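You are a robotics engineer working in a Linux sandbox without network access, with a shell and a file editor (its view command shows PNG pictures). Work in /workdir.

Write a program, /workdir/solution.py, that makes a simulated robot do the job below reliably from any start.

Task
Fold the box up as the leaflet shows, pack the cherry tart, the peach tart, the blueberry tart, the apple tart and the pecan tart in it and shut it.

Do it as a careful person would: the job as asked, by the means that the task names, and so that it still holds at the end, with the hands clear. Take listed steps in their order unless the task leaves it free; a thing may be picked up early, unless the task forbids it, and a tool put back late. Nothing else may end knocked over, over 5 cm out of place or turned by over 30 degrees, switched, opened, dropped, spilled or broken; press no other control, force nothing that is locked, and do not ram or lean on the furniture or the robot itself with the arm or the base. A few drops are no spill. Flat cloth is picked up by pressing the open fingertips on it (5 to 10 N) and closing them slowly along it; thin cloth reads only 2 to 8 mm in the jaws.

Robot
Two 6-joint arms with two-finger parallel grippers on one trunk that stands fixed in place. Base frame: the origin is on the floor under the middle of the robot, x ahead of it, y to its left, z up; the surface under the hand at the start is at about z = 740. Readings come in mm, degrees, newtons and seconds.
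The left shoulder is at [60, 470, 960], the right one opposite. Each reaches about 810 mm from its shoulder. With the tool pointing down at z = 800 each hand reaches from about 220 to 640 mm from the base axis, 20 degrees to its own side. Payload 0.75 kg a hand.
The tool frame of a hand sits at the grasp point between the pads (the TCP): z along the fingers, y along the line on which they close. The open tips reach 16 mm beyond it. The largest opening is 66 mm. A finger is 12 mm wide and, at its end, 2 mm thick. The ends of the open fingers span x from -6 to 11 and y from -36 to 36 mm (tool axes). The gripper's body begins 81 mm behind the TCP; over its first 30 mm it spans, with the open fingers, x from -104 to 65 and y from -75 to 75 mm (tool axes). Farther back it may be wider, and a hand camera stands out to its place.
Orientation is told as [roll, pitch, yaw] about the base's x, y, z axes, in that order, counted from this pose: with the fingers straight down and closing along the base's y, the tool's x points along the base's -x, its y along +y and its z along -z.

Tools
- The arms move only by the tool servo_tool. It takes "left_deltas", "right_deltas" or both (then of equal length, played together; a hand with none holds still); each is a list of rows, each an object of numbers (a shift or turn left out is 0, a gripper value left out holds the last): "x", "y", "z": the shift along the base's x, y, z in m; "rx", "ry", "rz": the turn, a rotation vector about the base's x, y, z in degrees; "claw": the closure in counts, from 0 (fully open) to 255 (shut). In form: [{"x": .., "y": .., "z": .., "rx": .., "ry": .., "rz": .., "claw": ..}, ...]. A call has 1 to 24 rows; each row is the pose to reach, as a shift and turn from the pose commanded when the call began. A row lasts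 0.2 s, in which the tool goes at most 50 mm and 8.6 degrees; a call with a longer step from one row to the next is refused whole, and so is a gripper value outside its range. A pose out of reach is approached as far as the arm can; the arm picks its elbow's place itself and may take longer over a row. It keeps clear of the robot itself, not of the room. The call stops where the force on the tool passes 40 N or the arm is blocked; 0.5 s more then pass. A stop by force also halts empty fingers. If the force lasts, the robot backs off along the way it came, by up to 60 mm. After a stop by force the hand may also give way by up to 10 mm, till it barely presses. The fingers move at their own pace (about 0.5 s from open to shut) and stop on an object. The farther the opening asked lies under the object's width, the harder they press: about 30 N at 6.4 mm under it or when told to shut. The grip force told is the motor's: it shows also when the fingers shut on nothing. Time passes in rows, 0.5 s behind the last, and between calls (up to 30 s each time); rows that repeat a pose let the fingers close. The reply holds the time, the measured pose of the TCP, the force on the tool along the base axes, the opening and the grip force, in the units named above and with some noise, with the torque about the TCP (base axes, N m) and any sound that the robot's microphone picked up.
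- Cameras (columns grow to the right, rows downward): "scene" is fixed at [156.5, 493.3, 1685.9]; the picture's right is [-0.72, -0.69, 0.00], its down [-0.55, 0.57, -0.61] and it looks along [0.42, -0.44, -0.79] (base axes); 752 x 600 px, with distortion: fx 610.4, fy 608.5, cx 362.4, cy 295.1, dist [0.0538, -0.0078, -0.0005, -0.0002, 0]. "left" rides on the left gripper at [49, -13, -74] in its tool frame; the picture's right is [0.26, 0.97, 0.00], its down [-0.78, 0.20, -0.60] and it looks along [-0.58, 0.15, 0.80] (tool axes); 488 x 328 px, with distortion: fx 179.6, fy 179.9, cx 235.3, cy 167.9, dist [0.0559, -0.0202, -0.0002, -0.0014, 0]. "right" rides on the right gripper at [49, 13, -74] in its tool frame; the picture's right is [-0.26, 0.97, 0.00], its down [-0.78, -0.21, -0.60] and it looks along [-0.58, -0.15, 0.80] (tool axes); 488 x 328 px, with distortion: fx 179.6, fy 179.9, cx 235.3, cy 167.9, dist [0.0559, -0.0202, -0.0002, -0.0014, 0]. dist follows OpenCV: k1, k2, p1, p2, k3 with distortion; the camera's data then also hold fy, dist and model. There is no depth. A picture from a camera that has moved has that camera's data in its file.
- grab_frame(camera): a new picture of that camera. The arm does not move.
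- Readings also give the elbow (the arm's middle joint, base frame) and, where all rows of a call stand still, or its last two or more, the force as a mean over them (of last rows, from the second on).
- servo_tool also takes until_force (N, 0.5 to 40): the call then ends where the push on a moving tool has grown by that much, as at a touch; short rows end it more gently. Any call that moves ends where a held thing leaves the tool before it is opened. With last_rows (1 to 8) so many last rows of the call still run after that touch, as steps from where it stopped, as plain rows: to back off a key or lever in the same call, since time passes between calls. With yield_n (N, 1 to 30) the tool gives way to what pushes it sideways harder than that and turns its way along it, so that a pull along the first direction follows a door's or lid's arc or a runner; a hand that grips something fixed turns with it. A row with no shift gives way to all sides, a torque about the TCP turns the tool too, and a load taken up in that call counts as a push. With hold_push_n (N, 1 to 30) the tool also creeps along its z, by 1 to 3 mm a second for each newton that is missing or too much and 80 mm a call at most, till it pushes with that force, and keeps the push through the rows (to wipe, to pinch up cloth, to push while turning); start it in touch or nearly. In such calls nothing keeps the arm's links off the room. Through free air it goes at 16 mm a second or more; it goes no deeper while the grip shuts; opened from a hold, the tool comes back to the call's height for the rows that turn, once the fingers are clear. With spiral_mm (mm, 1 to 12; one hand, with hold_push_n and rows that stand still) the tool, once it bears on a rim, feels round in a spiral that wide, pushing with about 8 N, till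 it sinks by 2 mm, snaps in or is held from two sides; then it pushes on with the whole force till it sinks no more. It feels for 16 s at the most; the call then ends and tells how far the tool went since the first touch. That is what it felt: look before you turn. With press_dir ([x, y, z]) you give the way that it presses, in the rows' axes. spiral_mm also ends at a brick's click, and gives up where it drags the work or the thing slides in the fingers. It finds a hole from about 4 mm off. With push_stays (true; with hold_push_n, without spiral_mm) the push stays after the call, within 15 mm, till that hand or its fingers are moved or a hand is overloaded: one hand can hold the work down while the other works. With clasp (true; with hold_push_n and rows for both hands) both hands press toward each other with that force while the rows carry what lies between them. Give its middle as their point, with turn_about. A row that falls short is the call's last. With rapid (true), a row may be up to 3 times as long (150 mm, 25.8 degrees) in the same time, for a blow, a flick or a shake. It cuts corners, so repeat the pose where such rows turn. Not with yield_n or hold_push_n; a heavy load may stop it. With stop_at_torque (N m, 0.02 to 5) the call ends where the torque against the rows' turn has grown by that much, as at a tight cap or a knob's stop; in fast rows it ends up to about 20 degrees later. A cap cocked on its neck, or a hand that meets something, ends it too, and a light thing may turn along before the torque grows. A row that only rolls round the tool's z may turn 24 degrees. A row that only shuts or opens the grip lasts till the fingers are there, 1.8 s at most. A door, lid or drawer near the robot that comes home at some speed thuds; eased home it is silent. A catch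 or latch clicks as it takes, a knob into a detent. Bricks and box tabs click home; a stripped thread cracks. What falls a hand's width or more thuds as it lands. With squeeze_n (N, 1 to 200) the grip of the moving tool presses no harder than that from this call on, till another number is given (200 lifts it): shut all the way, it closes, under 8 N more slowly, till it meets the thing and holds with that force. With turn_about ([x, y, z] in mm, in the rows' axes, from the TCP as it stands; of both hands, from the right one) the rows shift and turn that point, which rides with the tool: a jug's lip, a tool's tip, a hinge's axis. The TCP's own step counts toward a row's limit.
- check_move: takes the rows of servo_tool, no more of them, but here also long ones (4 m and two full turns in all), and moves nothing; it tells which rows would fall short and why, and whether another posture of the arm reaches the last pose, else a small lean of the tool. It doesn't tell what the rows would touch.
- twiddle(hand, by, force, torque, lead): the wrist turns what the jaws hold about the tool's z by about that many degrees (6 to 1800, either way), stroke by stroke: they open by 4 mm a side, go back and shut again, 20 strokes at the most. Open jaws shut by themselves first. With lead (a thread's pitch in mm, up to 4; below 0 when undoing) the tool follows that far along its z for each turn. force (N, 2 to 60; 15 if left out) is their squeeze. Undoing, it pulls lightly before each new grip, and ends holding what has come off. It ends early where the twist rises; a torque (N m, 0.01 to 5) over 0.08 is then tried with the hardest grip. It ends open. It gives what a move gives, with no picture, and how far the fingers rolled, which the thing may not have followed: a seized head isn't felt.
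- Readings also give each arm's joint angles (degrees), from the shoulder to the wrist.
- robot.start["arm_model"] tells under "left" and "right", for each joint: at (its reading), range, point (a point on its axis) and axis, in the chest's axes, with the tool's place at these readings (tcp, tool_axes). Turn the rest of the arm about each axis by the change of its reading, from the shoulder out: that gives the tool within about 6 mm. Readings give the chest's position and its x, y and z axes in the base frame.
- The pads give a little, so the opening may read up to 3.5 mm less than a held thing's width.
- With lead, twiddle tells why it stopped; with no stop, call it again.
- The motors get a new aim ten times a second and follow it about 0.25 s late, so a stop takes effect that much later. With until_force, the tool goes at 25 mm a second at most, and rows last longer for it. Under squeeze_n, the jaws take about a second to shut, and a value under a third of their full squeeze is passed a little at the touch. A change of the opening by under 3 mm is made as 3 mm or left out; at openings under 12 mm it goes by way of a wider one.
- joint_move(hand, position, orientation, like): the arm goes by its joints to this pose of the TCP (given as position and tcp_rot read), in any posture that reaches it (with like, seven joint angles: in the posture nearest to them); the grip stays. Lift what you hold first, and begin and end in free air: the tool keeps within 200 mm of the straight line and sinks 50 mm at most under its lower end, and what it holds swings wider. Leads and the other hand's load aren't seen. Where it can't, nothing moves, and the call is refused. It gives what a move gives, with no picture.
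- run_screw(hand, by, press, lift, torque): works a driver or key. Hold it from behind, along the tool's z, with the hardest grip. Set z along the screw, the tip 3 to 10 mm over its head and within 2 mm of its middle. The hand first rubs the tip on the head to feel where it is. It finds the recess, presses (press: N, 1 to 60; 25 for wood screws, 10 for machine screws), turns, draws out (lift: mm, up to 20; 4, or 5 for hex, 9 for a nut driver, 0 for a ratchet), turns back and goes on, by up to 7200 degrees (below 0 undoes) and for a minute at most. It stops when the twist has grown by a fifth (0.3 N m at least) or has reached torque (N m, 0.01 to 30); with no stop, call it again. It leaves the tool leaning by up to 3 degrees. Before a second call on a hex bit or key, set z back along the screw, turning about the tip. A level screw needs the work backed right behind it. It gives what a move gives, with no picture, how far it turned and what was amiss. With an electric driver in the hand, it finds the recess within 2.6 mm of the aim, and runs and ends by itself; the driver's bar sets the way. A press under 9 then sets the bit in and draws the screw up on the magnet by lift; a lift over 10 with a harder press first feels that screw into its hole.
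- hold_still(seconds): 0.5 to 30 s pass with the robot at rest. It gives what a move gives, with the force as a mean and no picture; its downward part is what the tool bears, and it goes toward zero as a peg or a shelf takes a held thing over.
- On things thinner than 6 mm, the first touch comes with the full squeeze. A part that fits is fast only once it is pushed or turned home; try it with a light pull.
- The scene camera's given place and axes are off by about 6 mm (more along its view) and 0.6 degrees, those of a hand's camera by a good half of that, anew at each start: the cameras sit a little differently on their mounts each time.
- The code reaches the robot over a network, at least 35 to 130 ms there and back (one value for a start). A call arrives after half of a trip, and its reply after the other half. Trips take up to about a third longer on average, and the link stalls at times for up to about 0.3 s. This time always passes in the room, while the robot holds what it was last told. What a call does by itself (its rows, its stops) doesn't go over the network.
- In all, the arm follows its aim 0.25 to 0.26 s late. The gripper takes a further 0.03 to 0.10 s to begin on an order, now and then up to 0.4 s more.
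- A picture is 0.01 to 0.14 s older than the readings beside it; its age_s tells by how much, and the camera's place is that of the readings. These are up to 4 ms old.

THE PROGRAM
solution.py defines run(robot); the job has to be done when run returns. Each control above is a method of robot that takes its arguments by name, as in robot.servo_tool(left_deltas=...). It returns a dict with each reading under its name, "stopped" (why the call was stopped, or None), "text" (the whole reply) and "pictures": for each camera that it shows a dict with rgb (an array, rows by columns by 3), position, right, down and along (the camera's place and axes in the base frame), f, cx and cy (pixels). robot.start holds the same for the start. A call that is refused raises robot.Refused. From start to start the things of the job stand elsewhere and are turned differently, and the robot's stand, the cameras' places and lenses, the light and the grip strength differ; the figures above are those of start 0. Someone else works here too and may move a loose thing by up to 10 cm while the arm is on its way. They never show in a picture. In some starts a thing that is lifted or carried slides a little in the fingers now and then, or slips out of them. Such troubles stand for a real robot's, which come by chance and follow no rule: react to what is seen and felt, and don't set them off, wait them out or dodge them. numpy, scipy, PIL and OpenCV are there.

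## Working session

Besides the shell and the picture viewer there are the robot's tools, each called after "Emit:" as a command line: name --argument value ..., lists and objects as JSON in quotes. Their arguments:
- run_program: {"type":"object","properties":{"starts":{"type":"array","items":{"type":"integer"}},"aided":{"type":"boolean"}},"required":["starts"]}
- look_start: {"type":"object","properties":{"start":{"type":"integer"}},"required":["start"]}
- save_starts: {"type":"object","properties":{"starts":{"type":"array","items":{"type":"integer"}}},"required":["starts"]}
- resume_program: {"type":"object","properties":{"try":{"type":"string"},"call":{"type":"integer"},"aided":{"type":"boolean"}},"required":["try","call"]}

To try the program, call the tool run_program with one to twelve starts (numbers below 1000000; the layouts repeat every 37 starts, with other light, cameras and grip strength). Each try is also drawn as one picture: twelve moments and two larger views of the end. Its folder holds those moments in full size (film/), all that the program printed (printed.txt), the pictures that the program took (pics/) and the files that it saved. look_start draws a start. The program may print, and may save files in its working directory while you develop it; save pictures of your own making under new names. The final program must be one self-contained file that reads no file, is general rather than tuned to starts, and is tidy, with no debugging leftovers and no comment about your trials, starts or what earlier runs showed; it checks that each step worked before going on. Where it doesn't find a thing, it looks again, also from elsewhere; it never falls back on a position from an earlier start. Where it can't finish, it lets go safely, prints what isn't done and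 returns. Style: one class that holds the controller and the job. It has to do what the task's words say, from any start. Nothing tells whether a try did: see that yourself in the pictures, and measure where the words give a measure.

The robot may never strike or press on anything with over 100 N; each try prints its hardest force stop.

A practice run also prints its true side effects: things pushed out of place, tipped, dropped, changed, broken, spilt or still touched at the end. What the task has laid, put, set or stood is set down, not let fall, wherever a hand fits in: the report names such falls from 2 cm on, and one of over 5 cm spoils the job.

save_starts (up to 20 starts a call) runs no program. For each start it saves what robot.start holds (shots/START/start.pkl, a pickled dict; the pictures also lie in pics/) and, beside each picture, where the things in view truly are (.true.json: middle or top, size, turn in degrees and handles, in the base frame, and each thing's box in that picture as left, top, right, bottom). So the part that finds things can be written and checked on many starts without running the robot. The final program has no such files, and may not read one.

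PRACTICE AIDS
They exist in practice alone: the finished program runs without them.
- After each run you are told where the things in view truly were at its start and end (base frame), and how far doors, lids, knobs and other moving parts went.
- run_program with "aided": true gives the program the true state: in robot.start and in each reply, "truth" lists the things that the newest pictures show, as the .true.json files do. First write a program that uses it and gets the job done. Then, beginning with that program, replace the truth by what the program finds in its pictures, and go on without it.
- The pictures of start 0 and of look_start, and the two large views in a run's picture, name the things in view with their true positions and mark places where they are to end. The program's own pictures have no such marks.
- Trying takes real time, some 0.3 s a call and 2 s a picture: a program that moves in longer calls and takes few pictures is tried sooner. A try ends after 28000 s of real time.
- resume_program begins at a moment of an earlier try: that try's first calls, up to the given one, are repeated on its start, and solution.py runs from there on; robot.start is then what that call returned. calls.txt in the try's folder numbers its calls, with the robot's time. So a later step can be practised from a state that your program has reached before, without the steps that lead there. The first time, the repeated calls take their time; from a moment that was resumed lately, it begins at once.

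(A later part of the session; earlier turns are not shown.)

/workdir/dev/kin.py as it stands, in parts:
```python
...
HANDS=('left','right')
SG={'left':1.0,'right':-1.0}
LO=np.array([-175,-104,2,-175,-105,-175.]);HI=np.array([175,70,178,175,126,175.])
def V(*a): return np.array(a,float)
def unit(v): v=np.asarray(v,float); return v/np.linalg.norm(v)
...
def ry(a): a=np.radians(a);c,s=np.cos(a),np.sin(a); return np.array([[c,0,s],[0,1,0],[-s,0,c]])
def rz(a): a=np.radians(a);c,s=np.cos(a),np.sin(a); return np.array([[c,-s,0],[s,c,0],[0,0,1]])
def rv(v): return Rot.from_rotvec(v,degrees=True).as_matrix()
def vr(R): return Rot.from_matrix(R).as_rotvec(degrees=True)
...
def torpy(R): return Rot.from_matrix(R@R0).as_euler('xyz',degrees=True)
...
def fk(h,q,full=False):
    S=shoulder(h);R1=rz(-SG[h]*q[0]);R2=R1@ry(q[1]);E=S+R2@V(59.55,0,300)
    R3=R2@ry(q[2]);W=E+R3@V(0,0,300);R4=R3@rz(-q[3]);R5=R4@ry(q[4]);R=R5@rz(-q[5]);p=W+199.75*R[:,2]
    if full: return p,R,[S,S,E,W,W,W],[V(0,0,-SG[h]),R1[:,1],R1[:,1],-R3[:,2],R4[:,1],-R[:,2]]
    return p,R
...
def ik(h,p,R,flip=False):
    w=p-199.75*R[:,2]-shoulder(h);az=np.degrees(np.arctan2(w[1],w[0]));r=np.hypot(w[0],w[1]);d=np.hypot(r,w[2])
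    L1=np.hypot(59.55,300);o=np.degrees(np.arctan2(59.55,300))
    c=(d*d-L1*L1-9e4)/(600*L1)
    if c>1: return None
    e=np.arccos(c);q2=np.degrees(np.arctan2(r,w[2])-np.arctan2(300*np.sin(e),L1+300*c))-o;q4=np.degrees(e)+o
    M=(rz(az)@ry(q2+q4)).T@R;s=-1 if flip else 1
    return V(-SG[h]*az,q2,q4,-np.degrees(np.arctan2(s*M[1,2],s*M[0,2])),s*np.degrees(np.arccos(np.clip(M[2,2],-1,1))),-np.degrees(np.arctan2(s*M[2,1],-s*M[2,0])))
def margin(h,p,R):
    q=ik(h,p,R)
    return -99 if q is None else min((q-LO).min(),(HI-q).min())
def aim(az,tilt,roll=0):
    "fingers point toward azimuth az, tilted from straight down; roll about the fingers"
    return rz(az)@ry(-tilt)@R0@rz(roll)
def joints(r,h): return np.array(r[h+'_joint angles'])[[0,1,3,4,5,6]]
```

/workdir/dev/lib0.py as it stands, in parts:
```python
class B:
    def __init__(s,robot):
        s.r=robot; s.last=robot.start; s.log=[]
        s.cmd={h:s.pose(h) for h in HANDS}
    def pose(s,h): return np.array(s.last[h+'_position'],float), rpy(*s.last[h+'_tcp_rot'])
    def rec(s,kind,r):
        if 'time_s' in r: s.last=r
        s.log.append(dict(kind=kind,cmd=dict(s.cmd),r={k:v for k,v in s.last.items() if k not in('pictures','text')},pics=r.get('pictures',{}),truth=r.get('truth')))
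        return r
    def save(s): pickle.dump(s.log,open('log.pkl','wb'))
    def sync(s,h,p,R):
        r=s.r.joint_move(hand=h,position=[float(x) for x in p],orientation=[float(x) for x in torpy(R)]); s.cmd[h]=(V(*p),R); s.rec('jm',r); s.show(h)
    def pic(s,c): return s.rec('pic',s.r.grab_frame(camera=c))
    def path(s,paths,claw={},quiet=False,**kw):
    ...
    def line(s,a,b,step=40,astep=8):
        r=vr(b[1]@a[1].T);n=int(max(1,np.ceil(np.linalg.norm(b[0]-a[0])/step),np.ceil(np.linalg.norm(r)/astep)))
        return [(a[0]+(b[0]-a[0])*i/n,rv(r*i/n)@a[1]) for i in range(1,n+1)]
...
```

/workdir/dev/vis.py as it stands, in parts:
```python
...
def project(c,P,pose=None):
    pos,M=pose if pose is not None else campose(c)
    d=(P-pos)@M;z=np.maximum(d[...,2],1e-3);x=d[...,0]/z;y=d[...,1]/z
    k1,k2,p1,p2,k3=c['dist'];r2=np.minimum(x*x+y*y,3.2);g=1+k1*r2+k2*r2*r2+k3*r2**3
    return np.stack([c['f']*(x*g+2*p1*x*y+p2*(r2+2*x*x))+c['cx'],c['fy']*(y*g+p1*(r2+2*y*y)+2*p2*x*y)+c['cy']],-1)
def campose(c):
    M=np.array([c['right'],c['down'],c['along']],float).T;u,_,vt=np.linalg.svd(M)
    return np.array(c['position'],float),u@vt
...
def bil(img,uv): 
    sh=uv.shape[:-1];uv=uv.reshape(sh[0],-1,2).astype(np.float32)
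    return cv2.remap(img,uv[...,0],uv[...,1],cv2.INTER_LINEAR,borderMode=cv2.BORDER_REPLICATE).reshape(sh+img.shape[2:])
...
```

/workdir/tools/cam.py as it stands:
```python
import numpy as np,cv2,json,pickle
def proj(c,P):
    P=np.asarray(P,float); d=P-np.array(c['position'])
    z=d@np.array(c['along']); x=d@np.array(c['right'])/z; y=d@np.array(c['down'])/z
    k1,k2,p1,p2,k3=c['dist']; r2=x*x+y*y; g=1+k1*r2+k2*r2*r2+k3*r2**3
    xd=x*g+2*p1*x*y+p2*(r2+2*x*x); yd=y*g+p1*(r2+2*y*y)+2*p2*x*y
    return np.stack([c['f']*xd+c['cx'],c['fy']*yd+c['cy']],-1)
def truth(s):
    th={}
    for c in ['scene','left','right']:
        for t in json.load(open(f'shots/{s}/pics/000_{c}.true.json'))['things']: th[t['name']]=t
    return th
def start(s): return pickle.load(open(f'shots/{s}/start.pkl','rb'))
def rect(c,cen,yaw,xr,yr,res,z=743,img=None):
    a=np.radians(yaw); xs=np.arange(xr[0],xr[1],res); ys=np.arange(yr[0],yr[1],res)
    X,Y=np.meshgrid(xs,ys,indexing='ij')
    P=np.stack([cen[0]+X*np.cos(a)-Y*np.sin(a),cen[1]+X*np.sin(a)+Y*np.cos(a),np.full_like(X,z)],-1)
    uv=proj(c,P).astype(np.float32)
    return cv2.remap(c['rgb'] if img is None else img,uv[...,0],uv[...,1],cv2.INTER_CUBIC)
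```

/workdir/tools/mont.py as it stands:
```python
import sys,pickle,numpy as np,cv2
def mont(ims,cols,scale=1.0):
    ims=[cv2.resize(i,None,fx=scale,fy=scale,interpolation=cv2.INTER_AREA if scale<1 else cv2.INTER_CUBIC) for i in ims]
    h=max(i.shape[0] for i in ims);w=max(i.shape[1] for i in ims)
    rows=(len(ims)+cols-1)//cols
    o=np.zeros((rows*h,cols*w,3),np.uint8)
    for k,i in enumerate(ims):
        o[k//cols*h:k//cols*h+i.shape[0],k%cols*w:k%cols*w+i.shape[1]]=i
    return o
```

View /workdir/v/a.png

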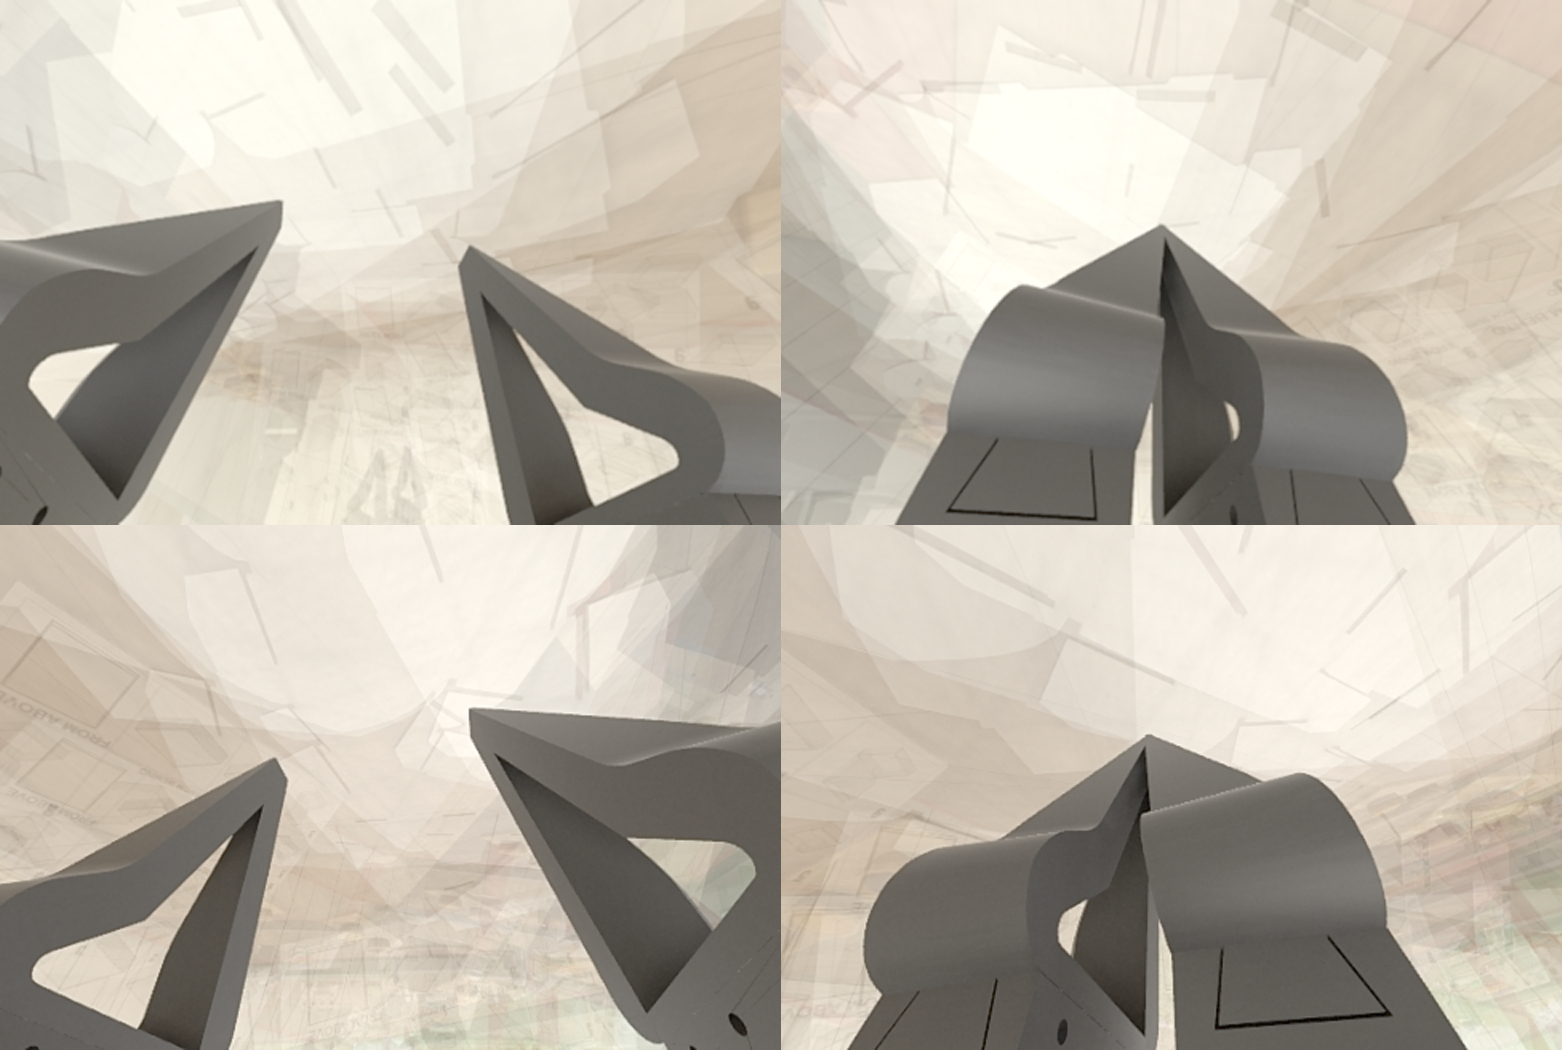

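```bash
cd /workdir; cat >> dev/vis.py <<'E'
MOUNT={'left':(V(48.7,-12.8,-74),rv([-31.17,-23.97,72.47])),'right':(V(48.7,12.8,-74),rv([-25.70,-33.37,100.81]))}
def rays(c,uv,pose=None):
    pos,M=pose if pose is not None else campose(c)
    K=np.array([[c['f'],0,c['cx']],[0,c['fy'],c['cy']],[0,0,1.]])
    xy=cv2.undistortPointsIter(np.asarray(uv,float).reshape(-1,1,2),K,np.array(c['dist'],float),None,None,(3,30,1e-9)).reshape(-1,2)
    return pos,np.c_[xy,np.ones(len(xy))]@M.T
E
cat > /tmp/d.py <<'E'
exec(open('dev/kin.py').read());exec(open('dev/vis.py').read())
import sys;sys.path.insert(0,'tools')
from cam import start
from mont import mont
ims=[]
for h in HANDS:
  for y in (-33,33):
    acc=[]
    Z,X=np.meshgrid(np.arange(-70,30,.125),np.arange(-35,45,.125))
    P=np.stack([X,np.full_like(X,y),Z],-1)
    for s in range(37):
        c=start(s)['pictures'][h];acc.append(bil(c['rgb'].astype(np.float32),project(c,P,MOUNT[h])))
    im=np.clip((np.median(acc,0)/255)**.5*330,0,255).astype(np.uint8)[:,:,::-1].copy()
    for z in range(-60,30,10): cv2.line(im,((z+70)*8,0),((z+70)*8,640),(0,160,0),1);cv2.putText(im,str(z),((z+70)*8,15),0,.5,(0,0,255))
    for x in range(-30,45,10): cv2.line(im,(0,(x+35)*8),(800,(x+35)*8),(0,160,0),1);cv2.putText(im,str(x),(0,(x+35)*8),0,.5,(0,0,255))
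    ims.append(im)
cv2.imwrite('v/a.png',mont(ims,2,.8))
print([ (round(start(s)['pictures']['left']['f'],1),round(start(s)['pictures']['left']['cx'],1)) for s in range(8)])
E
python3 /tmp/d.py
```

```text
[(179.6, 235.3), (179.6, 235.3), (179.6, 235.3), (179.6, 235.3), (179.6, 235.3), (179.6, 235.3), (179.6, 235.3), (179.6, 235.3)]
```

View /workdir/v/a.png

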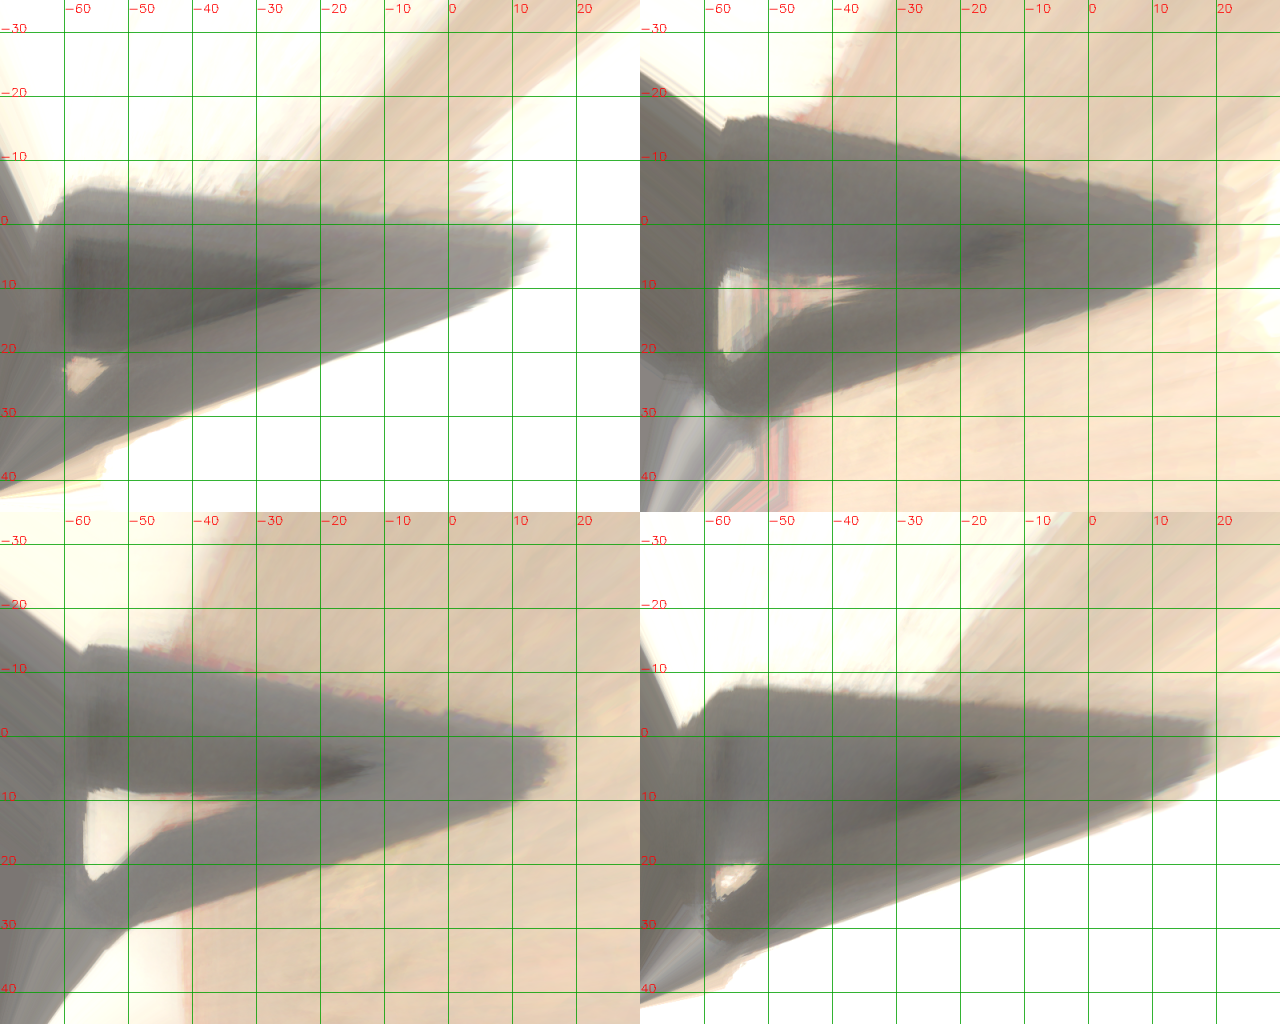

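```bash
cd /workdir
python3 - <<'E'
s=open('dev/lib0.py').read()
s=s.replace("class B:","""import builtins
OUT=open('out.txt','w')
def print(*a,**k): builtins.print(*a,**k,file=OUT,flush=True)
class B:""",1)
open('dev/lib0.py','w').write(s)
E
cat > dev/e1.py <<'E'
def run(robot):
    b=B(robot); rng=np.random.default_rng(int(robot.start['left_position'][0]*10))
    for h in HANDS: b.sync(h,V(330,330*SG[h],1000),aim(-30*SG[h],10))
    b.pic('scene')
    for k in range(70):
        paths={}
        for h in HANDS:
            while True:
                if k%4==0:
                    p=V(rng.uniform(300,480),SG[h]*rng.uniform(130,450),rng.uniform(830,950))
                    R=aim(-SG[h]*rng.uniform(20,110),rng.uniform(0,50),rng.uniform(-90,90))
                else:
                    sc=(0,30,12,5)[k%4];p=b.cmd[h][0]+rng.normal(0,sc,3);R=rv(rng.normal(0,sc/5,3))@b.cmd[h][1]
                ln=b.line(b.cmd[h],(p,R),30 if k%4==0 else 10,6)
                qs=[ik(h,*w) for w in [b.cmd[h]]+ln]
                if p[2]>815 and p[0]<490 and p[0]>290 and p[1]*SG[h]>120 and len(ln)<22 and min(margin(h,*w) for w in ln)>3 and min(q[4] for q in qs)>15: break
            paths[h]=ln
        b.path(paths,quiet=True)
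        b.rec('hold',robot.hold_still(seconds=0.5))
    b.save()
E
cat dev/kin.py dev/lib0.py dev/e1.py > solution.py
```

```text
(no output)
```

Emit:
run_program --starts '[16,22]' --aided true

```text
start 16: the program ran to its end; ended at 207 s after 143 calls; force stops 0; side effects: none; picture: runs/005_start16/film.png
truly, at the start (base frame, mm): box middle [349.0, 18.0, 741.0], turned 176.0 degrees; cherry tart middle [596.0, -591.0, 760.0], turned 21.0 degrees; box inside top [349.0, 17.0, 743.0], turned 176.0 degrees; peach tart middle [568.0, -506.0, 760.0], turned 61.0 degrees; blueberry tart middle [531.0, -424.0, 760.0], turned 101.0 degrees; apple tart middle [508.0, 412.0, 760.0], turned 141.0 degrees; pecan tart middle [471.0, 499.0, 760.0], turned -179.0 degrees; box front wall middle [357.0, 139.0, 741.0], turned to -0.0 degrees (shut 90.0, open 0.0); box wall top middle [359.0, 166.0, 741.0], turned to -0.0 degrees (shut 90.0, open 0.0); box inner wall middle [361.0, 193.0, 741.0], turned to 0.0 degrees (shut 90.0, open 0.0); box right front ear middle [242.0, 149.0, 741.0], turned to -0.0 degrees (shut 90.0, open 0.0); box right side middle [233.0, 26.0, 741.0], turned to 0.0 degrees (shut 90.0, open 0.0); box left front ear middle [472.0, 133.0, 741.0], turned to -0.0 degrees (shut 90.0, open 0.0); box left side middle [464.0, 10.0, 741.0], turned to 0.0 degrees (shut 90.0, open 0.0); box back wall middle [340.0, -102.0, 741.0], turned to -0.0 degrees (shut 90.0, open 0.0); box lid flap middle [325.0, -328.0, 741.0], turned to 0.0 degrees (shut 90.0, open 0.0)
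truly, at the end (base frame, mm): box middle [349.0, 18.0, 741.0], turned 176.0 degrees; cherry tart middle [596.0, -591.0, 760.0], turned 21.0 degrees; box inside top [349.0, 17.0, 743.0], turned 176.0 degrees; blueberry tart middle [531.0, -424.0, 760.0], turned 101.0 degrees; apple tart middle [508.0, 412.0, 760.0], turned 141.0 degrees; pecan tart middle [471.0, 499.0, 760.0], turned -179.0 degrees; box left lid wing middle [438.0, -228.0, 741.0], turned to 0.0 degrees (shut 90.0, open 0.0); box left back ear middle [456.0, -109.0, 741.0], turned to 0.0 degrees (shut 90.0, open 0.0); box inner wall middle [361.0, 193.0, 741.0], turned to 0.0 degrees (shut 90.0, open 0.0); box wall top middle [359.0, 166.0, 741.0], turned to -0.0 degrees (shut 90.0, open 0.0); cooling board middle [489.0, 455.0, 745.0], turned 21.0 degrees; box lid middle [332.0, -217.0, 741.0], turned to 0.0 degrees (shut 90.0, open 0.0); box back wall middle [340.0, -102.0, 741.0], turned to -0.0 degrees (shut 90.0, open 0.0); box front wall middle [357.0, 139.0, 741.0], turned to -0.0 degrees (shut 90.0, open 0.0); box left front ear middle [472.0, 133.0, 741.0], turned to -0.0 degrees (shut 90.0, open 0.0); box left side middle [464.0, 10.0, 741.0], turned to 0.0 degrees (shut 90.0, open 0.0)
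truly, parts that move: box front wall turns from 90 (shut) to 0 (open) degrees: -0 at the start, -0 to -0 on the way, -0 at the end; box wall top turns from 90 (shut) to 0 (open) degrees: -0 at the start, -0 to -0 on the way, -0 at the end; box inner wall turns from 90 (shut) to 0 (open) degrees: 0 at the start, 0 to 0 on the way, 0 at the end; box right front ear turns from 90 (shut) to 0 (open) degrees: -0 at the start, -0 to -0 on the way, -0 at the end; box right side turns from 90 (shut) to 0 (open) degrees: 0 at the start, 0 to 0 on the way, 0 at the end; box left front ear turns from 90 (shut) to 0 (open) degrees: -0 at the start, -0 to -0 on the way, -0 at the end; box left side turns from 90 (shut) to 0 (open) degrees: 0 at the start, 0 to 0 on the way, 0 at the end; box back wall turns from 90 (shut) to 0 (open) degrees: -0 at the start, -0 to -0 on the way, -0 at the end

start 22: the program ran to its end; ended at 205 s after 143 calls; force stops 0; side effects: none; picture: runs/005_start22/film.png
truly, at the start (base frame, mm): box middle [361.0, 40.0, 741.0], turned -162.0 degrees; cherry tart middle [360.0, -645.0, 760.0], turned 20.0 degrees; box inside top [362.0, 39.0, 743.0], turned -162.0 degrees; peach tart middle [334.0, -558.0, 760.0], turned 60.0 degrees; blueberry tart middle [300.0, -475.0, 760.0], turned 100.0 degrees; apple tart middle [409.0, 318.0, 760.0], turned -154.0 degrees; pecan tart middle [315.0, 320.0, 760.0], turned -114.0 degrees; box right side middle [251.0, 5.0, 741.0], turned to 0.0 degrees (shut 90.0, open 0.0); box front wall middle [325.0, 155.0, 741.0], turned to -0.0 degrees (shut 90.0, open 0.0); box back wall middle [398.0, -75.0, 741.0], turned to -0.0 degrees (shut 90.0, open 0.0); box left side middle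 [472.0, 76.0, 741.0], turned to 0.0 degrees (shut 90.0, open 0.0); box wall top middle [316.0, 181.0, 741.0], turned to -0.0 degrees (shut 90.0, open 0.0); box right back ear middle [288.0, -109.0, 741.0], turned to 0.0 degrees (shut 90.0, open 0.0); box right front ear middle [214.0, 122.0, 741.0], turned to -0.0 degrees (shut 90.0, open 0.0); box inner wall middle [308.0, 207.0, 741.0], turned to 0.0 degrees (shut 90.0, open 0.0); box left back ear middle [508.0, -39.0, 741.0], turned to 0.0 degrees (shut 90.0, open 0.0)
truly, at the end (base frame, mm): box middle [361.0, 40.0, 741.0], turned -162.0 degrees; cherry tart middle [360.0, -645.0, 760.0], turned 20.0 degrees; box inside top [362.0, 39.0, 743.0], turned -162.0 degrees; peach tart middle [334.0, -558.0, 760.0], turned 60.0 degrees; apple tart middle [409.0, 318.0, 760.0], turned -154.0 degrees; pecan tart middle [315.0, 320.0, 760.0], turned -114.0 degrees; box lid flap middle [467.0, -290.0, 741.0], turned to 0.0 degrees (shut 90.0, open 0.0); box lid middle [433.0, -185.0, 741.0], turned to 0.0 degrees (shut 90.0, open 0.0); box left lid wing middle [535.0, -156.0, 741.0], turned to 0.0 degrees (shut 90.0, open 0.0); box right lid wing middle [334.0, -220.0, 741.0], turned to 0.0 degrees (shut 90.0, open 0.0); box back wall middle [398.0, -75.0, 741.0], turned to -0.0 degrees (shut 90.0, open 0.0); cooling board middle [362.0, 319.0, 745.0], turned 86.0 degrees; box left back ear middle [508.0, -39.0, 741.0], turned to 0.0 degrees (shut 90.0, open 0.0); box right back ear middle [288.0, -109.0, 741.0], turned to 0.0 degrees (shut 90.0, open 0.0); box left front ear middle [434.0, 192.0, 741.0], turned to -0.0 degrees (shut 90.0, open 0.0); box inner wall middle [308.0, 207.0, 741.0], turned to 0.0 degrees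 (shut 90.0, open 0.0)
truly, parts that move: box right side turns from 90 (shut) to 0 (open) degrees: 0 at the start, 0 to 0 on the way, 0 at the end; box front wall turns from 90 (shut) to 0 (open) degrees: -0 at the start, -0 to -0 on the way, -0 at the end; box back wall turns from 90 (shut) to 0 (open) degrees: -0 at the start, -0 to -0 on the way, -0 at the end; box left side turns from 90 (shut) to 0 (open) degrees: 0 at the start, 0 to 0 on the way, 0 at the end; box wall top turns from 90 (shut) to 0 (open) degrees: -0 at the start, -0 to -0 on the way, -0 at the end; box right back ear turns from 90 (shut) to 0 (open) degrees: 0 at the start, 0 to 0 on the way, 0 at the end; box right front ear turns from 90 (shut) to 0 (open) degrees: -0 at the start, -0 to -0 on the way, -0 at the end; box inner wall turns from 90 (shut) to 0 (open) degrees: 0 at the start, 0 to 0 on the way, 0 at the end
```

```bash
cd /workdir; cat > /tmp/e.py <<'E'
exec(open('dev/kin.py').read())
np.set_printoptions(precision=2)
def levers(h,q):
    p,R,P,A=fk(h,q,True);g=V(0,0,-1)
    pts=[P[2],P[3],p];o=np.zeros((6,3))
    for j in range(6):
        for i,pt in enumerate(pts):
            if (i==0 and j<2) or (i==1 and j<3) or i==2: o[j,i]=np.cross(pt-P[j],g)@A[j]/1000
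    return o
for run in ('005_start16','005_start22'):
  L=pickle.load(open(f'runs/{run}/log.pkl','rb'))
  for h in HANDS:
    rows=[];prev=None
    for i,e in enumerate(L):
        if e['kind']!='hold': continue
        qc=ik(h,*e['cmd'][h]);q=joints(e['r'],h);q0=joints(L[i-1]['r'],h)
        if prev is not None: rows.append((q-prev,q-qc,levers(h,q),q-q0,qc-pc))
        prev=q;pc=qc
    dq=np.array([r[0] for r in rows]);er=np.array([r[1] for r in rows]);lv=np.array([r[2] for r in rows]);cr=np.array([r[3] for r in rows])
    print(run,h,'creep',cr.std(0))
    for j in range(6):
        m=abs(dq[:,j])>.4;s=np.sign(dq[m,j]);tg={0:0*lv[m,j,0],1:lv[m,1]@[1,1,1]/1.3,2:lv[m,2]@[0,1,1]/.6,3:lv[m,3,2]/.2,4:lv[m,4,2]/.2,5:0*lv[m,j,0]}[j]
        A=np.c_[tg,-s,-s*abs(tg)] if j in(1,2,3,4) else np.c_[s*0+1,-s]
        x=np.linalg.lstsq(A,er[m,j],rcond=None)[0];r=A@x-er[m,j]
        print('  J',j,m.sum(),x,'rms %.2f med %.2f'%(r.std(),np.median(abs(r))),'tg %.2f..%.2f'%(tg.min(),tg.max()),'pos %.2f neg %.2f'%(np.median(er[m,j][s>0]),np.median(er[m,j][s<0])))
E
python3 /tmp/e.py
```

```text
005_start16 left creep [0.06 0.07 0.1  0.16 0.1  0.15]
  J 0 51 [0.04 0.18] rms 0.11 med 0.06 tg 0.00..0.00 pos -0.14 neg 0.20
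  J 1 50 [1.22 0.64 0.29] rms 0.58 med 0.19 tg 0.29..0.86 pos -0.05 neg 1.74
  J 2 60 [ 0.45 -0.31  0.81] rms 0.27 med 0.13 tg 0.73..1.06 pos -0.06 neg 0.82
  J 3 66 [ 0.55  0.16 -0.14] rms 0.25 med 0.17 tg -0.64..0.31 pos -0.32 neg 0.06
  J 4 62 [ 0.26  0.3  -0.29] rms 0.21 med 0.13 tg -0.48..0.54 pos -0.24 neg 0.21
  J 5 63 [0.03 0.21] rms 0.29 med 0.14 tg 0.00..0.00 pos -0.15 neg 0.24
005_start16 right creep [0.06 0.08 0.11 0.15 0.09 0.1 ]
  J 0 57 [0.   0.11] rms 0.11 med 0.06 tg 0.00..0.00 pos -0.13 neg 0.13
  J 1 50 [1.45 0.36 0.77] rms 0.19 med 0.10 tg 0.36..0.89 pos 0.13 neg 1.75
  J 2 58 [ 0.47  0.59 -0.36] rms 0.22 med 0.15 tg 0.52..1.04 pos 0.07 neg 0.71
  J 3 60 [-297.5    -1.28   40.56] rms 33.47 med 7.89 tg -0.52..0.14 pos 25.67 neg 10.64
  J 4 58 [0.37 0.2  0.01] rms 0.23 med 0.13 tg -0.58..0.46 pos -0.30 neg 0.17
  J 5 63 [-117.01  -19.37] rms 85.76 med 64.38 tg 0.00..0.00 pos -66.67 neg -160.72
005_start22 left creep [0.09 0.08 0.11 0.16 0.11 0.17]
  J 0 60 [-0.03  0.11] rms 0.12 med 0.06 tg 0.00..0.00 pos -0.13 neg 0.10
  J 1 46 [1.75 0.34 0.98] rms 0.31 med 0.06 tg 0.35..0.80 pos 0.06 neg 1.79
  J 2 57 [0.37 0.21 0.14] rms 0.21 med 0.13 tg 0.50..1.03 pos -0.07 neg 0.66
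  J 3 65 [0.53 0.18 0.02] rms 0.24 med 0.14 tg -0.53..0.20 pos -0.27 neg 0.12
  J 4 61 [0.31 0.13 0.21] rms 0.21 med 0.17 tg -0.63..0.45 pos -0.17 neg 0.17
  J 5 60 [-0.09  0.19] rms 0.35 med 0.20 tg 0.00..0.00 pos -0.17 neg 0.17
005_start22 right creep [0.05 0.08 0.13 0.16 0.14 0.15]
  J 0 54 [-0.    0.16] rms 0.08 med 0.05 tg 0.00..0.00 pos -0.17 neg 0.14
  J 1 51 [1.53 0.48 0.68] rms 0.10 med 0.07 tg 0.48..0.87 pos 0.12 neg 1.87
  J 2 59 [ 0.4   0.44 -0.03] rms 0.22 med 0.13 tg 0.69..1.09 pos -0.12 neg 0.80
  J 3 60 [-209.95   -3.5     5.43] rms 17.70 med 7.59 tg -0.60..0.05 pos 65.15 neg 43.16
  J 4 62 [ 0.28  0.17 -0.19] rms 0.19 med 0.12 tg -0.42..0.43 pos -0.12 neg 0.21
  J 5 60 [-127.57   -1.08] rms 103.90 med 72.37 tg 0.00..0.00 pos -159.35 neg -163.44
```

```bash
cd /workdir; cat > /tmp/f.py <<'E'
exec(open('dev/kin.py').read())
for run in ('005_start16','005_start22'):
  L=pickle.load(open(f'runs/{run}/log.pkl','rb'));h='right';n=0;last=False
  for i,e in enumerate(L):
    qc=ik(h,*e['cmd'][h]);q=joints(e['r'],h);bad=abs(q-qc).max()>10
    if bad!=last: print(run,i,e['kind'],'prev',joints(L[i-1]['r'],h),'now',q,'ik',qc,e['r']['time_s']-L[i-1]['r']['time_s'])
    last=bad
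E
python3 /tmp/f.py; head -3 runs/005_start16/out.txt
```

```text
005_start16 0 jm prev [  30.9   17.6   90.7   19.5   57.6 -110.9] now [23.6  3.8 87.1  0.  89.7 23.4] ik [ 23.6   3.8  87.1  -0.   89.6 -23.5] -205.1
005_start16 1 jm prev [23.6  3.8 87.1  0.  89.7 23.4] now [ 26.9 -13.9 118.5   0.6  67.2  -3.2] ik [ 27.1 -15.5 118.6  -0.6  66.9   3.1] 1.4000000000000001
005_start16 3 move prev [ 26.9 -13.9 118.5   0.6  67.2  -3.2] now [ -4.9  25.4 109.4  44.3  67.9 -72.3] ik [ -5.   25.8 107.9 -44.9  68.8  72.4] 2.0999999999999996
005_start16 123 move prev [   3.9   18.8  116.    35.    41.5 -138.2] now [35.9 21.6 97.   4.4 42.   3.5] ik [36.1 21.6 96.  -4.  42.2 -4.3] 3.5999999999999943
005_start16 127 move prev [ 39.2  18.6 108.8   4.5  25.1   3.2] now [ 36.1  18.4 108.8  12.3  26.9  -4.5] ik [ 35.8  16.4 108.2 -12.7  27.3   5. ] 1.0999999999999943
005_start22 0 jm prev [ 20.4  18.7 118.5  57.6  26.1 -90.5] now [ 16.7 -11.6 105.6  -0.1  86.5  16.8] ik [ 16.7 -11.7 105.6   0.1  86.4 -16.8] -202.5
005_start22 1 jm prev [ 16.7 -11.6 105.6  -0.1  86.5  16.8] now [ 26.9 -13.8 118.3   0.4  67.4  -2.7] ik [ 27.1 -15.5 118.6  -0.6  66.9   3.1] 1.0999999999999996
005_start22 3 move prev [ 26.9 -13.8 118.3   0.4  67.4  -2.7] now [ 26.7  10.4 118.3  27.8  42.6 -59.8] ik [ 26.4  10.5 117.3 -28.3  42.4  60.5] 2.1000000000000005
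#1 t=1.8 left cmd [ 330.  330. 1000.] err [ 0.8 -1.2 -7.9] [0.9 1.6 0. ] F [4.4, -3.0, 1.7] op 66.0 
#2 t=3.2 right cmd [ 330. -330. 1000.] err [ 0.6 -0.7 -7.7] [-0.8  1.6 -0.2] F [4.0, 2.8, 0.7] op 66.0 
```

```bash
cd /workdir; python3 - <<'E'
s=open('dev/kin.py').read()
s=s.replace("R4=R3@rz(-q[3]);R5=R4@ry(q[4]);R=R5@rz(-q[5])","R4=R3@rz(-SG[h]*q[3]);R5=R4@ry(q[4]);R=R5@rz(-SG[h]*q[5])")
s=s.replace("-R3[:,2],R4[:,1],-R[:,2]]","-SG[h]*R3[:,2],R4[:,1],-SG[h]*R[:,2]]")
s=s.replace("q4,-np.degrees(np.arctan2(s*M[1,2]","q4,-SG[h]*np.degrees(np.arctan2(s*M[1,2]").replace("),-np.degrees(np.arctan2(s*M[2,1]","),-SG[h]*np.degrees(np.arctan2(s*M[2,1]")
s+='''
def tool(z,y):
    z=unit(z);y=np.asarray(y,float);y=unit(y-(y@z)*z);return np.c_[np.cross(y,z),y,z]
def droop(h,q):
    "steady joint error under gravity, and the half width of the friction band (degrees)"
    p,R,P,A=fk(h,q,True);lv=lambda j,pt:np.cross(pt-P[j],V(0,0,-1))@A[j]/1000
    t2=(lv(1,P[2])+lv(1,P[3])+lv(1,p))/1.3;t4=(lv(2,P[3])+lv(2,p))/.6
    return V(0,1.5*t2,.42*t4,.55*lv(3,p)/.2,.3*lv(4,p)/.2,0),V(.14,.40+.7*abs(t2),.38,.17,.18,.18)
'''
open('dev/kin.py','w').write(s)
E
cat > dev/lib1.py <<'E'
import builtins
OUT=open('out.txt','w')
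def print(*a,**k): builtins.print(*a,**k,file=OUT,flush=True)
TIP=V(3,0,16)
def tipy(y): return V(3,y,16)
def claw(op): return float(np.clip(255*(1-op/66),0,255))
class B:
    def __init__(s,robot,dq=None):
        s.r=robot;s.last=robot.start;s.log=[];s.dq=dq or {h:np.zeros(6) for h in HANDS}
        s.qd={h:joints(s.last,h) for h in HANDS};s.sg={h:np.zeros(6) for h in HANDS};s.trim={h:np.zeros(6) for h in HANDS}
        s.cmd={h:fk(h,s.qd[h]-droop(h,s.qd[h])[0]) for h in HANDS};s.goal={h:s.pose(h) for h in HANDS}
        s.o=V(0,0,740);s.Q=np.eye(3);s.th={}
    def setbox(s,x,y,yaw): s.o=V(x,y,740);s.Q=rz(yaw)
    def pose(s,h): return fk(h,joints(s.last,h)+s.dq[h])
    def W(s,p,R,pt=TIP): "box-frame place of tool point -> TCP pose"; R=s.Q@R;return s.o+s.Q@V(*p)-R@pt,R
    def where(s,h,pt=TIP): p,R=s.pose(h);return s.Q.T@(p+R@pt-s.o)
    def rec(s,kind,r):
        if 'time_s' in r: s.last=r
        s.log.append(dict(kind=kind,cmd=dict(s.cmd),goal=dict(s.goal),r={k:v for k,v in s.last.items() if k not in('pictures',)},pics=r.get('pictures',{}),truth=r.get('truth')))
        if 'sound' in r.get('text','') or 'click' in r.get('text',''): print('   SOUND',[l for l in r['text'].split('\n') if 'sound' in l or 'click' in l])
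        return r
    def save(s): pickle.dump(s.log,open('log.pkl','wb'))
    def sync(s,h,pose):
        q=ik(h,*pose)-s.dq[h];p,R=fk(h,q-droop(h,q)[0])
        r=s.r.joint_move(hand=h,position=[float(x) for x in p],orientation=[float(x) for x in torpy(R)],like=[float(x) for x in np.insert(q,2,0)])
        s.cmd[h]=(p,R);s.qd[h]=q;s.sg[h][:]=0;s.goal[h]=pose;s.rec('jm',r)
    def pic(s,c='scene',tag=''):
        r=s.rec('pic',s.r.grab_frame(camera=c));o=[]
        for t in r.get('truth') or []:
            if t['name']=='box': o.insert(0,f"box {t['centre']} yaw {t['yaw']} tilt {t['tilt']}");s.th['box']=t
            if 'now' in t:
                s.th[t['name']]=t
                if abs(t['now'])>.5: o.append(f"{t['name'][4:]}={t['now']:.0f}")
        print(f'  [{len(s.log)} {c} {tag}]',', '.join(o));return r
    def command(s,h,p,R):
        q=ik(h,p,R)
        if q is None or (q<LO+.5).any() or (q>HI-.5).any(): s.save();raise RuntimeError(f'reach {h} {p} {q}')
        q=q-s.dq[h];s.sg[h]=np.clip(s.sg[h]+(q-s.qd[h])/.12,-1,1);s.qd[h]=q;sag,f=droop(h,q)
        return fk(h,q-sag+f*s.sg[h]+s.trim[h])
    def path(s,paths,op={},pt=TIP,quiet=False,**kw):
        n=max(len(v) for v in paths.values())
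        for a in range(0,n,24):
            args={};end={}
            for h,v in paths.items():
                p0,Rc=s.cmd[h];rows=[]
                for i in range(a,min(n,a+24)):
                    w=v[min(i,len(v)-1)];p,R=s.command(h,*w[:2]);d=(p-p0)/1000;r=vr(R@Rc.T);s.goal[h]=w[:2]
                    row=dict(x=d[0],y=d[1],z=d[2],rx=r[0],ry=r[1],rz=r[2])
                    if h in op: row['claw']=claw(op[h])
                    if len(w)>2: row['claw']=claw(w[2])
                    rows.append({k:float(x) for k,x in row.items()})
                args[h+'_deltas']=rows;end[h]=(p,R)
            r=s.r.servo_tool(**args,**kw);s.last=r
            for h in paths: s.cmd[h]=fk(h,joints(r,h)-droop(h,joints(r,h))[0]) if r['stopped'] else end[h]
            s.rec('move',r)
            if r['stopped']: break
        if not quiet:
            for h in paths: s.show(h,pt)
        return r
    def line(s,a,b,step=28,astep=5.5,pt=TIP):
        r=vr(b[1]@a[1].T);pa=a[0]+a[1]@pt;pb=b[0]+b[1]@pt
        n=int(max(1,np.ceil(np.linalg.norm(pb-pa)/step),np.ceil(np.linalg.norm(r)/astep)));o=[]
        for i in range(1,n+1): R=rv(r*i/n)@a[1];o.append((pa+(pb-pa)*i/n-R@pt,R))
        return o
    def poly(s,h,poses,step=28,pt=TIP):
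        o=[];a=s.goal[h]
        for w in poses: o+=s.line(a,w,step,pt=pt);a=w
        return o
    def go(s,h,pts,R=None,pt=TIP,step=28,op=None,quiet=False,**kw):
        "move a tool point through box-frame places"
        if np.ndim(pts[0])==0: pts=[pts]
        R=s.Q.T@s.goal[h][1] if R is None else R
        return s.path({h:s.poly(h,[s.W(p,R,pt) for p in pts],step,pt)},{} if op is None else {h:op},pt,quiet,**kw)
    def show(s,h,pt=TIP):
        L=s.last;p,R=s.goal[h];g=s.Q.T@(p+R@pt-s.o)
        print(f"#{len(s.log)} t={L['time_s']} {h} goal",g,'err',s.where(h,pt)-g,'F',s.Q.T@V(*L[h+'_force']),'op',L[h+'_opening'],L[h+'_grasp_force'],L['stopped'] or '')
DQ16={'left':V(.05,.07,-.29,-.05,.7,5.51),'right':V(.25,.41,-.74,-.65,.05,7.14)}
def wrap(f):
    def run(robot):
        b=B(robot,DQ16)
        try: f(b)
        except Exception:
            import traceback;print(traceback.format_exc())
        b.save()
    return run
E
cat > dev/e2.py <<'E'
@wrap
def run(b):
    b.setbox(349.5,18.5,176.2)
    Rr=tool((0,-.5,-.87),(1,0,0));Rl=tool((.25,.45,-.85),(-1,0,0));F=tipy(33)
    b.sync('right',b.W((20,90,150),Rr));b.sync('left',b.W((-150,-60,120),Rl,F))
    b.go('right',(20,70,20),op=0)
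    for z in (10,5,0,-5,-12): b.go('right',(20,70,z),step=4)
    b.go('left',(-150,-60,20),pt=F)
    for z in (8,4,1,-2): b.go('left',(-150,-60,z),pt=F,step=4)
    b.pic('left')
    for x in (-144,-140,-136): b.go('left',(x,-60,-2),pt=F,step=2)
    b.pic('left')
    for a in (8,16,30,45,60):
        b.go('left',(-91.5-44.5*np.cos(np.radians(a)),-60,44.5*np.sin(np.radians(a))-2),pt=F,step=2.5);b.pic('left',a)
    b.pic('scene')
    for x in (-105,-93):
        b.go('left',(x,-60,34),pt=F,step=4);b.pic('left',x)
    b.go('left',(-150,-60,34),pt=F,step=8);b.pic('left','released')
    b.rec('hold',b.r.hold_still(seconds=10));b.pic('left','10s')
    b.go('left',[(-150,-60,25),(-80,-60,25)],pt=F,step=6);b.pic('left','over')
    b.go('left',(-150,-60,25),pt=F,step=8);b.pic('left','released');b.pic('scene')
E
cat dev/kin.py dev/vis.py dev/lib1.py dev/e2.py > solution.py
```

```text
(no output)
```

Emit:
run_program --starts '[16]' --aided true

```text
start 16: the program ran to its end; ended at 50 s after 42 calls; force stops 0; side effects: tart box is still touched; picture: runs/006_start16/film.png
truly, at the start (base frame, mm): box middle [349.0, 18.0, 741.0], turned 176.0 degrees; cherry tart middle [596.0, -591.0, 760.0], turned 21.0 degrees; box inside top [349.0, 17.0, 743.0], turned 176.0 degrees; peach tart middle [568.0, -506.0, 760.0], turned 61.0 degrees; blueberry tart middle [531.0, -424.0, 760.0], turned 101.0 degrees; apple tart middle [508.0, 412.0, 760.0], turned 141.0 degrees; pecan tart middle [471.0, 499.0, 760.0], turned -179.0 degrees; box front wall middle [357.0, 139.0, 741.0], turned to -0.0 degrees (shut 90.0, open 0.0); box wall top middle [359.0, 166.0, 741.0], turned to -0.0 degrees (shut 90.0, open 0.0); box inner wall middle [361.0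, 193.0, 741.0], turned to 0.0 degrees (shut 90.0, open 0.0); box right front ear middle [242.0, 149.0, 741.0], turned to -0.0 degrees (shut 90.0, open 0.0); box right side middle [233.0, 26.0, 741.0], turned to 0.0 degrees (shut 90.0, open 0.0); box left front ear middle [472.0, 133.0, 741.0], turned to -0.0 degrees (shut 90.0, open 0.0); box left side middle [464.0, 10.0, 741.0], turned to 0.0 degrees (shut 90.0, open 0.0); box back wall middle [340.0, -102.0, 741.0], turned to -0.0 degrees (shut 90.0, open 0.0); box lid flap middle [325.0, -328.0, 741.0], turned to 0.0 degrees (shut 90.0, open 0.0)
truly, at the end (base frame, mm): box middle [354.0, 30.0, 741.0], turned 177.0 degrees; cherry tart middle [596.0, -591.0, 760.0], turned 21.0 degrees; box inside top [354.0, 28.0, 743.0], turned 177.0 degrees; peach tart middle [568.0, -506.0, 760.0], turned 61.0 degrees; blueberry tart middle [531.0, -424.0, 760.0], turned 101.0 degrees; apple tart middle [508.0, 412.0, 760.0], turned 141.0 degrees; pecan tart middle [471.0, 499.0, 760.0], turned -179.0 degrees; box back wall middle [348.0, -91.0, 741.0], turned to 0.0 degrees (shut 90.0, open 0.0); box left side middle [469.0, 24.0, 742.0], turned to 0.0 degrees (shut 90.0, open 0.0); box left front ear middle [475.0, 146.0, 742.0], turned to 0.0 degrees (shut 90.0, open 0.0); box right back ear middle [232.0, -85.0, 742.0], turned to 0.0 degrees (shut 90.0, open 0.0); box right side middle [238.0, 35.0, 742.0], turned to 0.0 degrees (shut 90.0, open 0.0); box front wall middle [360.0, 150.0, 742.0], turned to 0.0 degrees (shut 90.0, open 0.0); box left back ear middle [463.0, -96.0, 742.0], turned to 0.0 degrees (shut 90.0, open 0.0); box wall top middle [361.0, 178.0, 742.0], turned to -0.0 degrees (shut 90.0, open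 0.0); box lid middle [342.0, -206.0, 742.0], turned to -0.0 degrees (shut 90.0, open 0.0)
truly, parts that move: box front wall turns from 90 (shut) to 0 (open) degrees: -0 at the start, -0 to -0 on the way, 0 at the end; box wall top turns from 90 (shut) to 0 (open) degrees: -0 at the start, -0 to -0 on the way, -0 at the end; box inner wall turns from 90 (shut) to 0 (open) degrees: 0 at the start, 0 to 0 on the way, -0 at the end; box right front ear turns from 90 (shut) to 0 (open) degrees: -0 at the start, -0 to -0 on the way, -0 at the end; box right side turns from 90 (shut) to 0 (open) degrees: 0 at the start, 0 to 0 on the way, 0 at the end; box left front ear turns from 90 (shut) to 0 (open) degrees: -0 at the start, -0 to -0 on the way, 0 at the end; box left side turns from 90 (shut) to 0 (open) degrees: 0 at the start, 0 to 0 on the way, 0 at the end; box back wall turns from 90 (shut) to 0 (open) degrees: -0 at the start, -0 to -0 on the way, 0 at the end
```

```bash
cd /workdir; cat $(ls -d runs/* | tail -1)/out.txt
```

```text
#3 t=6.0 right goal [20. 70. 20.] err [3.1 1.  1.5] F [2.1 3.4 3.7] op 0.0 16.7 
#4 t=7.2 right goal [20. 70. 10.] err [ 1.5 -1.6  1.5] F [1.4 3.2 2.9] op 0.0 16.9 
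#5 t=8.2 right goal [20. 70.  5.] err [ 1.2 -2.4  2.3] F [3.6 3.6 4.2] op 0.0 16.4 
#6 t=9.2 right goal [20. 70.  0.] err [ 0.6 -4.1  6.3] F [ 4.5  5.5 10. ] op 0.0 16.3 
#7 t=10.2 right goal [20. 70. -5.] err [-0.8 -6.4 11.6] F [ 4.3  6.6 14.2] op 0.0 16.0 
#8 t=11.3 right goal [ 20.  70. -12.] err [-2.3 -9.8 18.3] F [ 6.5 10.3 22.7] op 0.0 15.7 
#9 t=12.7 left goal [-150.  -60.   20.] err [2.1 1.9 1.5] F [-1.6  1.4  2.3] op 66.0 0.0 
#10 t=13.9 left goal [-150.  -60.    8.] err [1.4 0.5 0.2] F [ 9.3 -4.7  2.9] op 66.0 0.0 
#11 t=14.7 left goal [-150.  -60.    4.] err [0.7 0.7 1.2] F [ 8.8 -5.   2. ] op 66.0 0.0 
#12 t=15.5 left goal [-150.  -60.    1.] err [-1.1  1.4  2.6] F [ 9.1 -5.1  2.9] op 65.8 0.0 
#13 t=16.4 left goal [-150.  -60.   -2.] err [-1.7  1.7  5.6] F [10.1 -7.3  6.6] op 65.1 0.1 
  [14 left ] box [354.0, 27.0, 741.0] yaw 176.0 tilt 0
#15 t=17.9 left goal [-144.  -60.   -2.] err [-5.6  0.8  6. ] F [-12.6   4.8  -0.9] op 66.0 0.0 
#16 t=18.9 left goal [-140.  -60.   -2.] err [-5.5  0.3  5.6] F [-11.7   4.8  -0.9] op 66.0 0.0 
#17 t=20.1 left goal [-136.  -60.   -2.] err [-7.1 -0.2  6. ] F [-13.4   5.6  -1. ] op 66.0 0.0 
  [18 left ] box [354.0, 27.0, 741.0] yaw 176.0 tilt 0
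#19 t=21.5 left goal [-135.6  -60.     4.2] err [-4.7 -2.5  0.8] F [-10.5   3.8  -3.5] op 66.0 0.1 
  [20 left 8] box [353.0, 28.0, 741.0] yaw 177.0 tilt 0
#21 t=22.9 left goal [-134.3  -60.    10.3] err [ 0.9 -0.5 -4.1] F [-9.6  5.5 -5.1] op 66.0 0.0 
  [22 left 16] box [353.0, 28.0, 741.0] yaw 177.0 tilt 0
#23 t=24.6 left goal [-130.   -60.    20.2] err [ 1.3 -0.7 -3.9] F [-9.4  5.4 -4. ] op 66.0 0.1 
  [24 left 30] box [353.0, 29.0, 741.0] yaw 177.0 tilt 0
#25 t=26.3 left goal [-123.   -60.    29.5] err [ 0.1  0.3 -3.5] F [-9.5  5.3 -3.8] op 66.0 0.1 
  [26 left 45] box [353.0, 29.0, 741.0] yaw 177.0 tilt 0
#27 t=28.1 left goal [-113.7  -60.    36.5] err [ 1.  -0.9 -2.9] F [-8.4  5.5 -2.9] op 66.0 0.1 
  [28 left 60] box [353.0, 29.0, 741.0] yaw 177.0 tilt 0
  [29 scene ] box [353.0, 29.0, 741.0] yaw 177.0 tilt 0
#30 t=29.5 left goal [-105.  -60.   34.] err [ 0.5  0.1 -2.4] F [-8.3  5.  -2.7] op 66.0 0.0 
  [31 left -105] box [353.0, 29.0, 741.0] yaw 177.0 tilt 0
#32 t=30.8 left goal [-93. -60.  34.] err [-0.3 -0.3 -2.3] F [-8.   4.6 -2.5] op 66.0 0.0 
  [33 left -93] box [353.0, 29.0, 741.0] yaw 177.0 tilt 0
#34 t=33.2 left goal [-150.  -60.   34.] err [ 0.9 -0.4  0.3] F [ 9.3 -3.9  2. ] op 66.0 0.0 
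  [35 left released] box [353.0, 29.0, 741.0] yaw 177.0 tilt 0
  [37 left 10s] box [354.0, 29.0, 741.0] yaw 177.0 tilt 0
#38 t=47.5 left goal [-80. -60.  25.] err [ 0.3 -0.8 -3.2] F [-4.8  2.7 -3.4] op 66.0 0.0 
  [39 left over] box [354.0, 30.0, 741.0] yaw 177.0 tilt 0
#40 t=50.2 left goal [-150.  -60.   25.] err [1.1 0.3 0.3] F [10.1 -4.6  2. ] op 66.0 0.0 
  [41 left released] box [354.0, 30.0, 741.0] yaw 177.0 tilt 0
  [42 scene ] box [354.0, 30.0, 741.0] yaw 177.0 tilt 0
```

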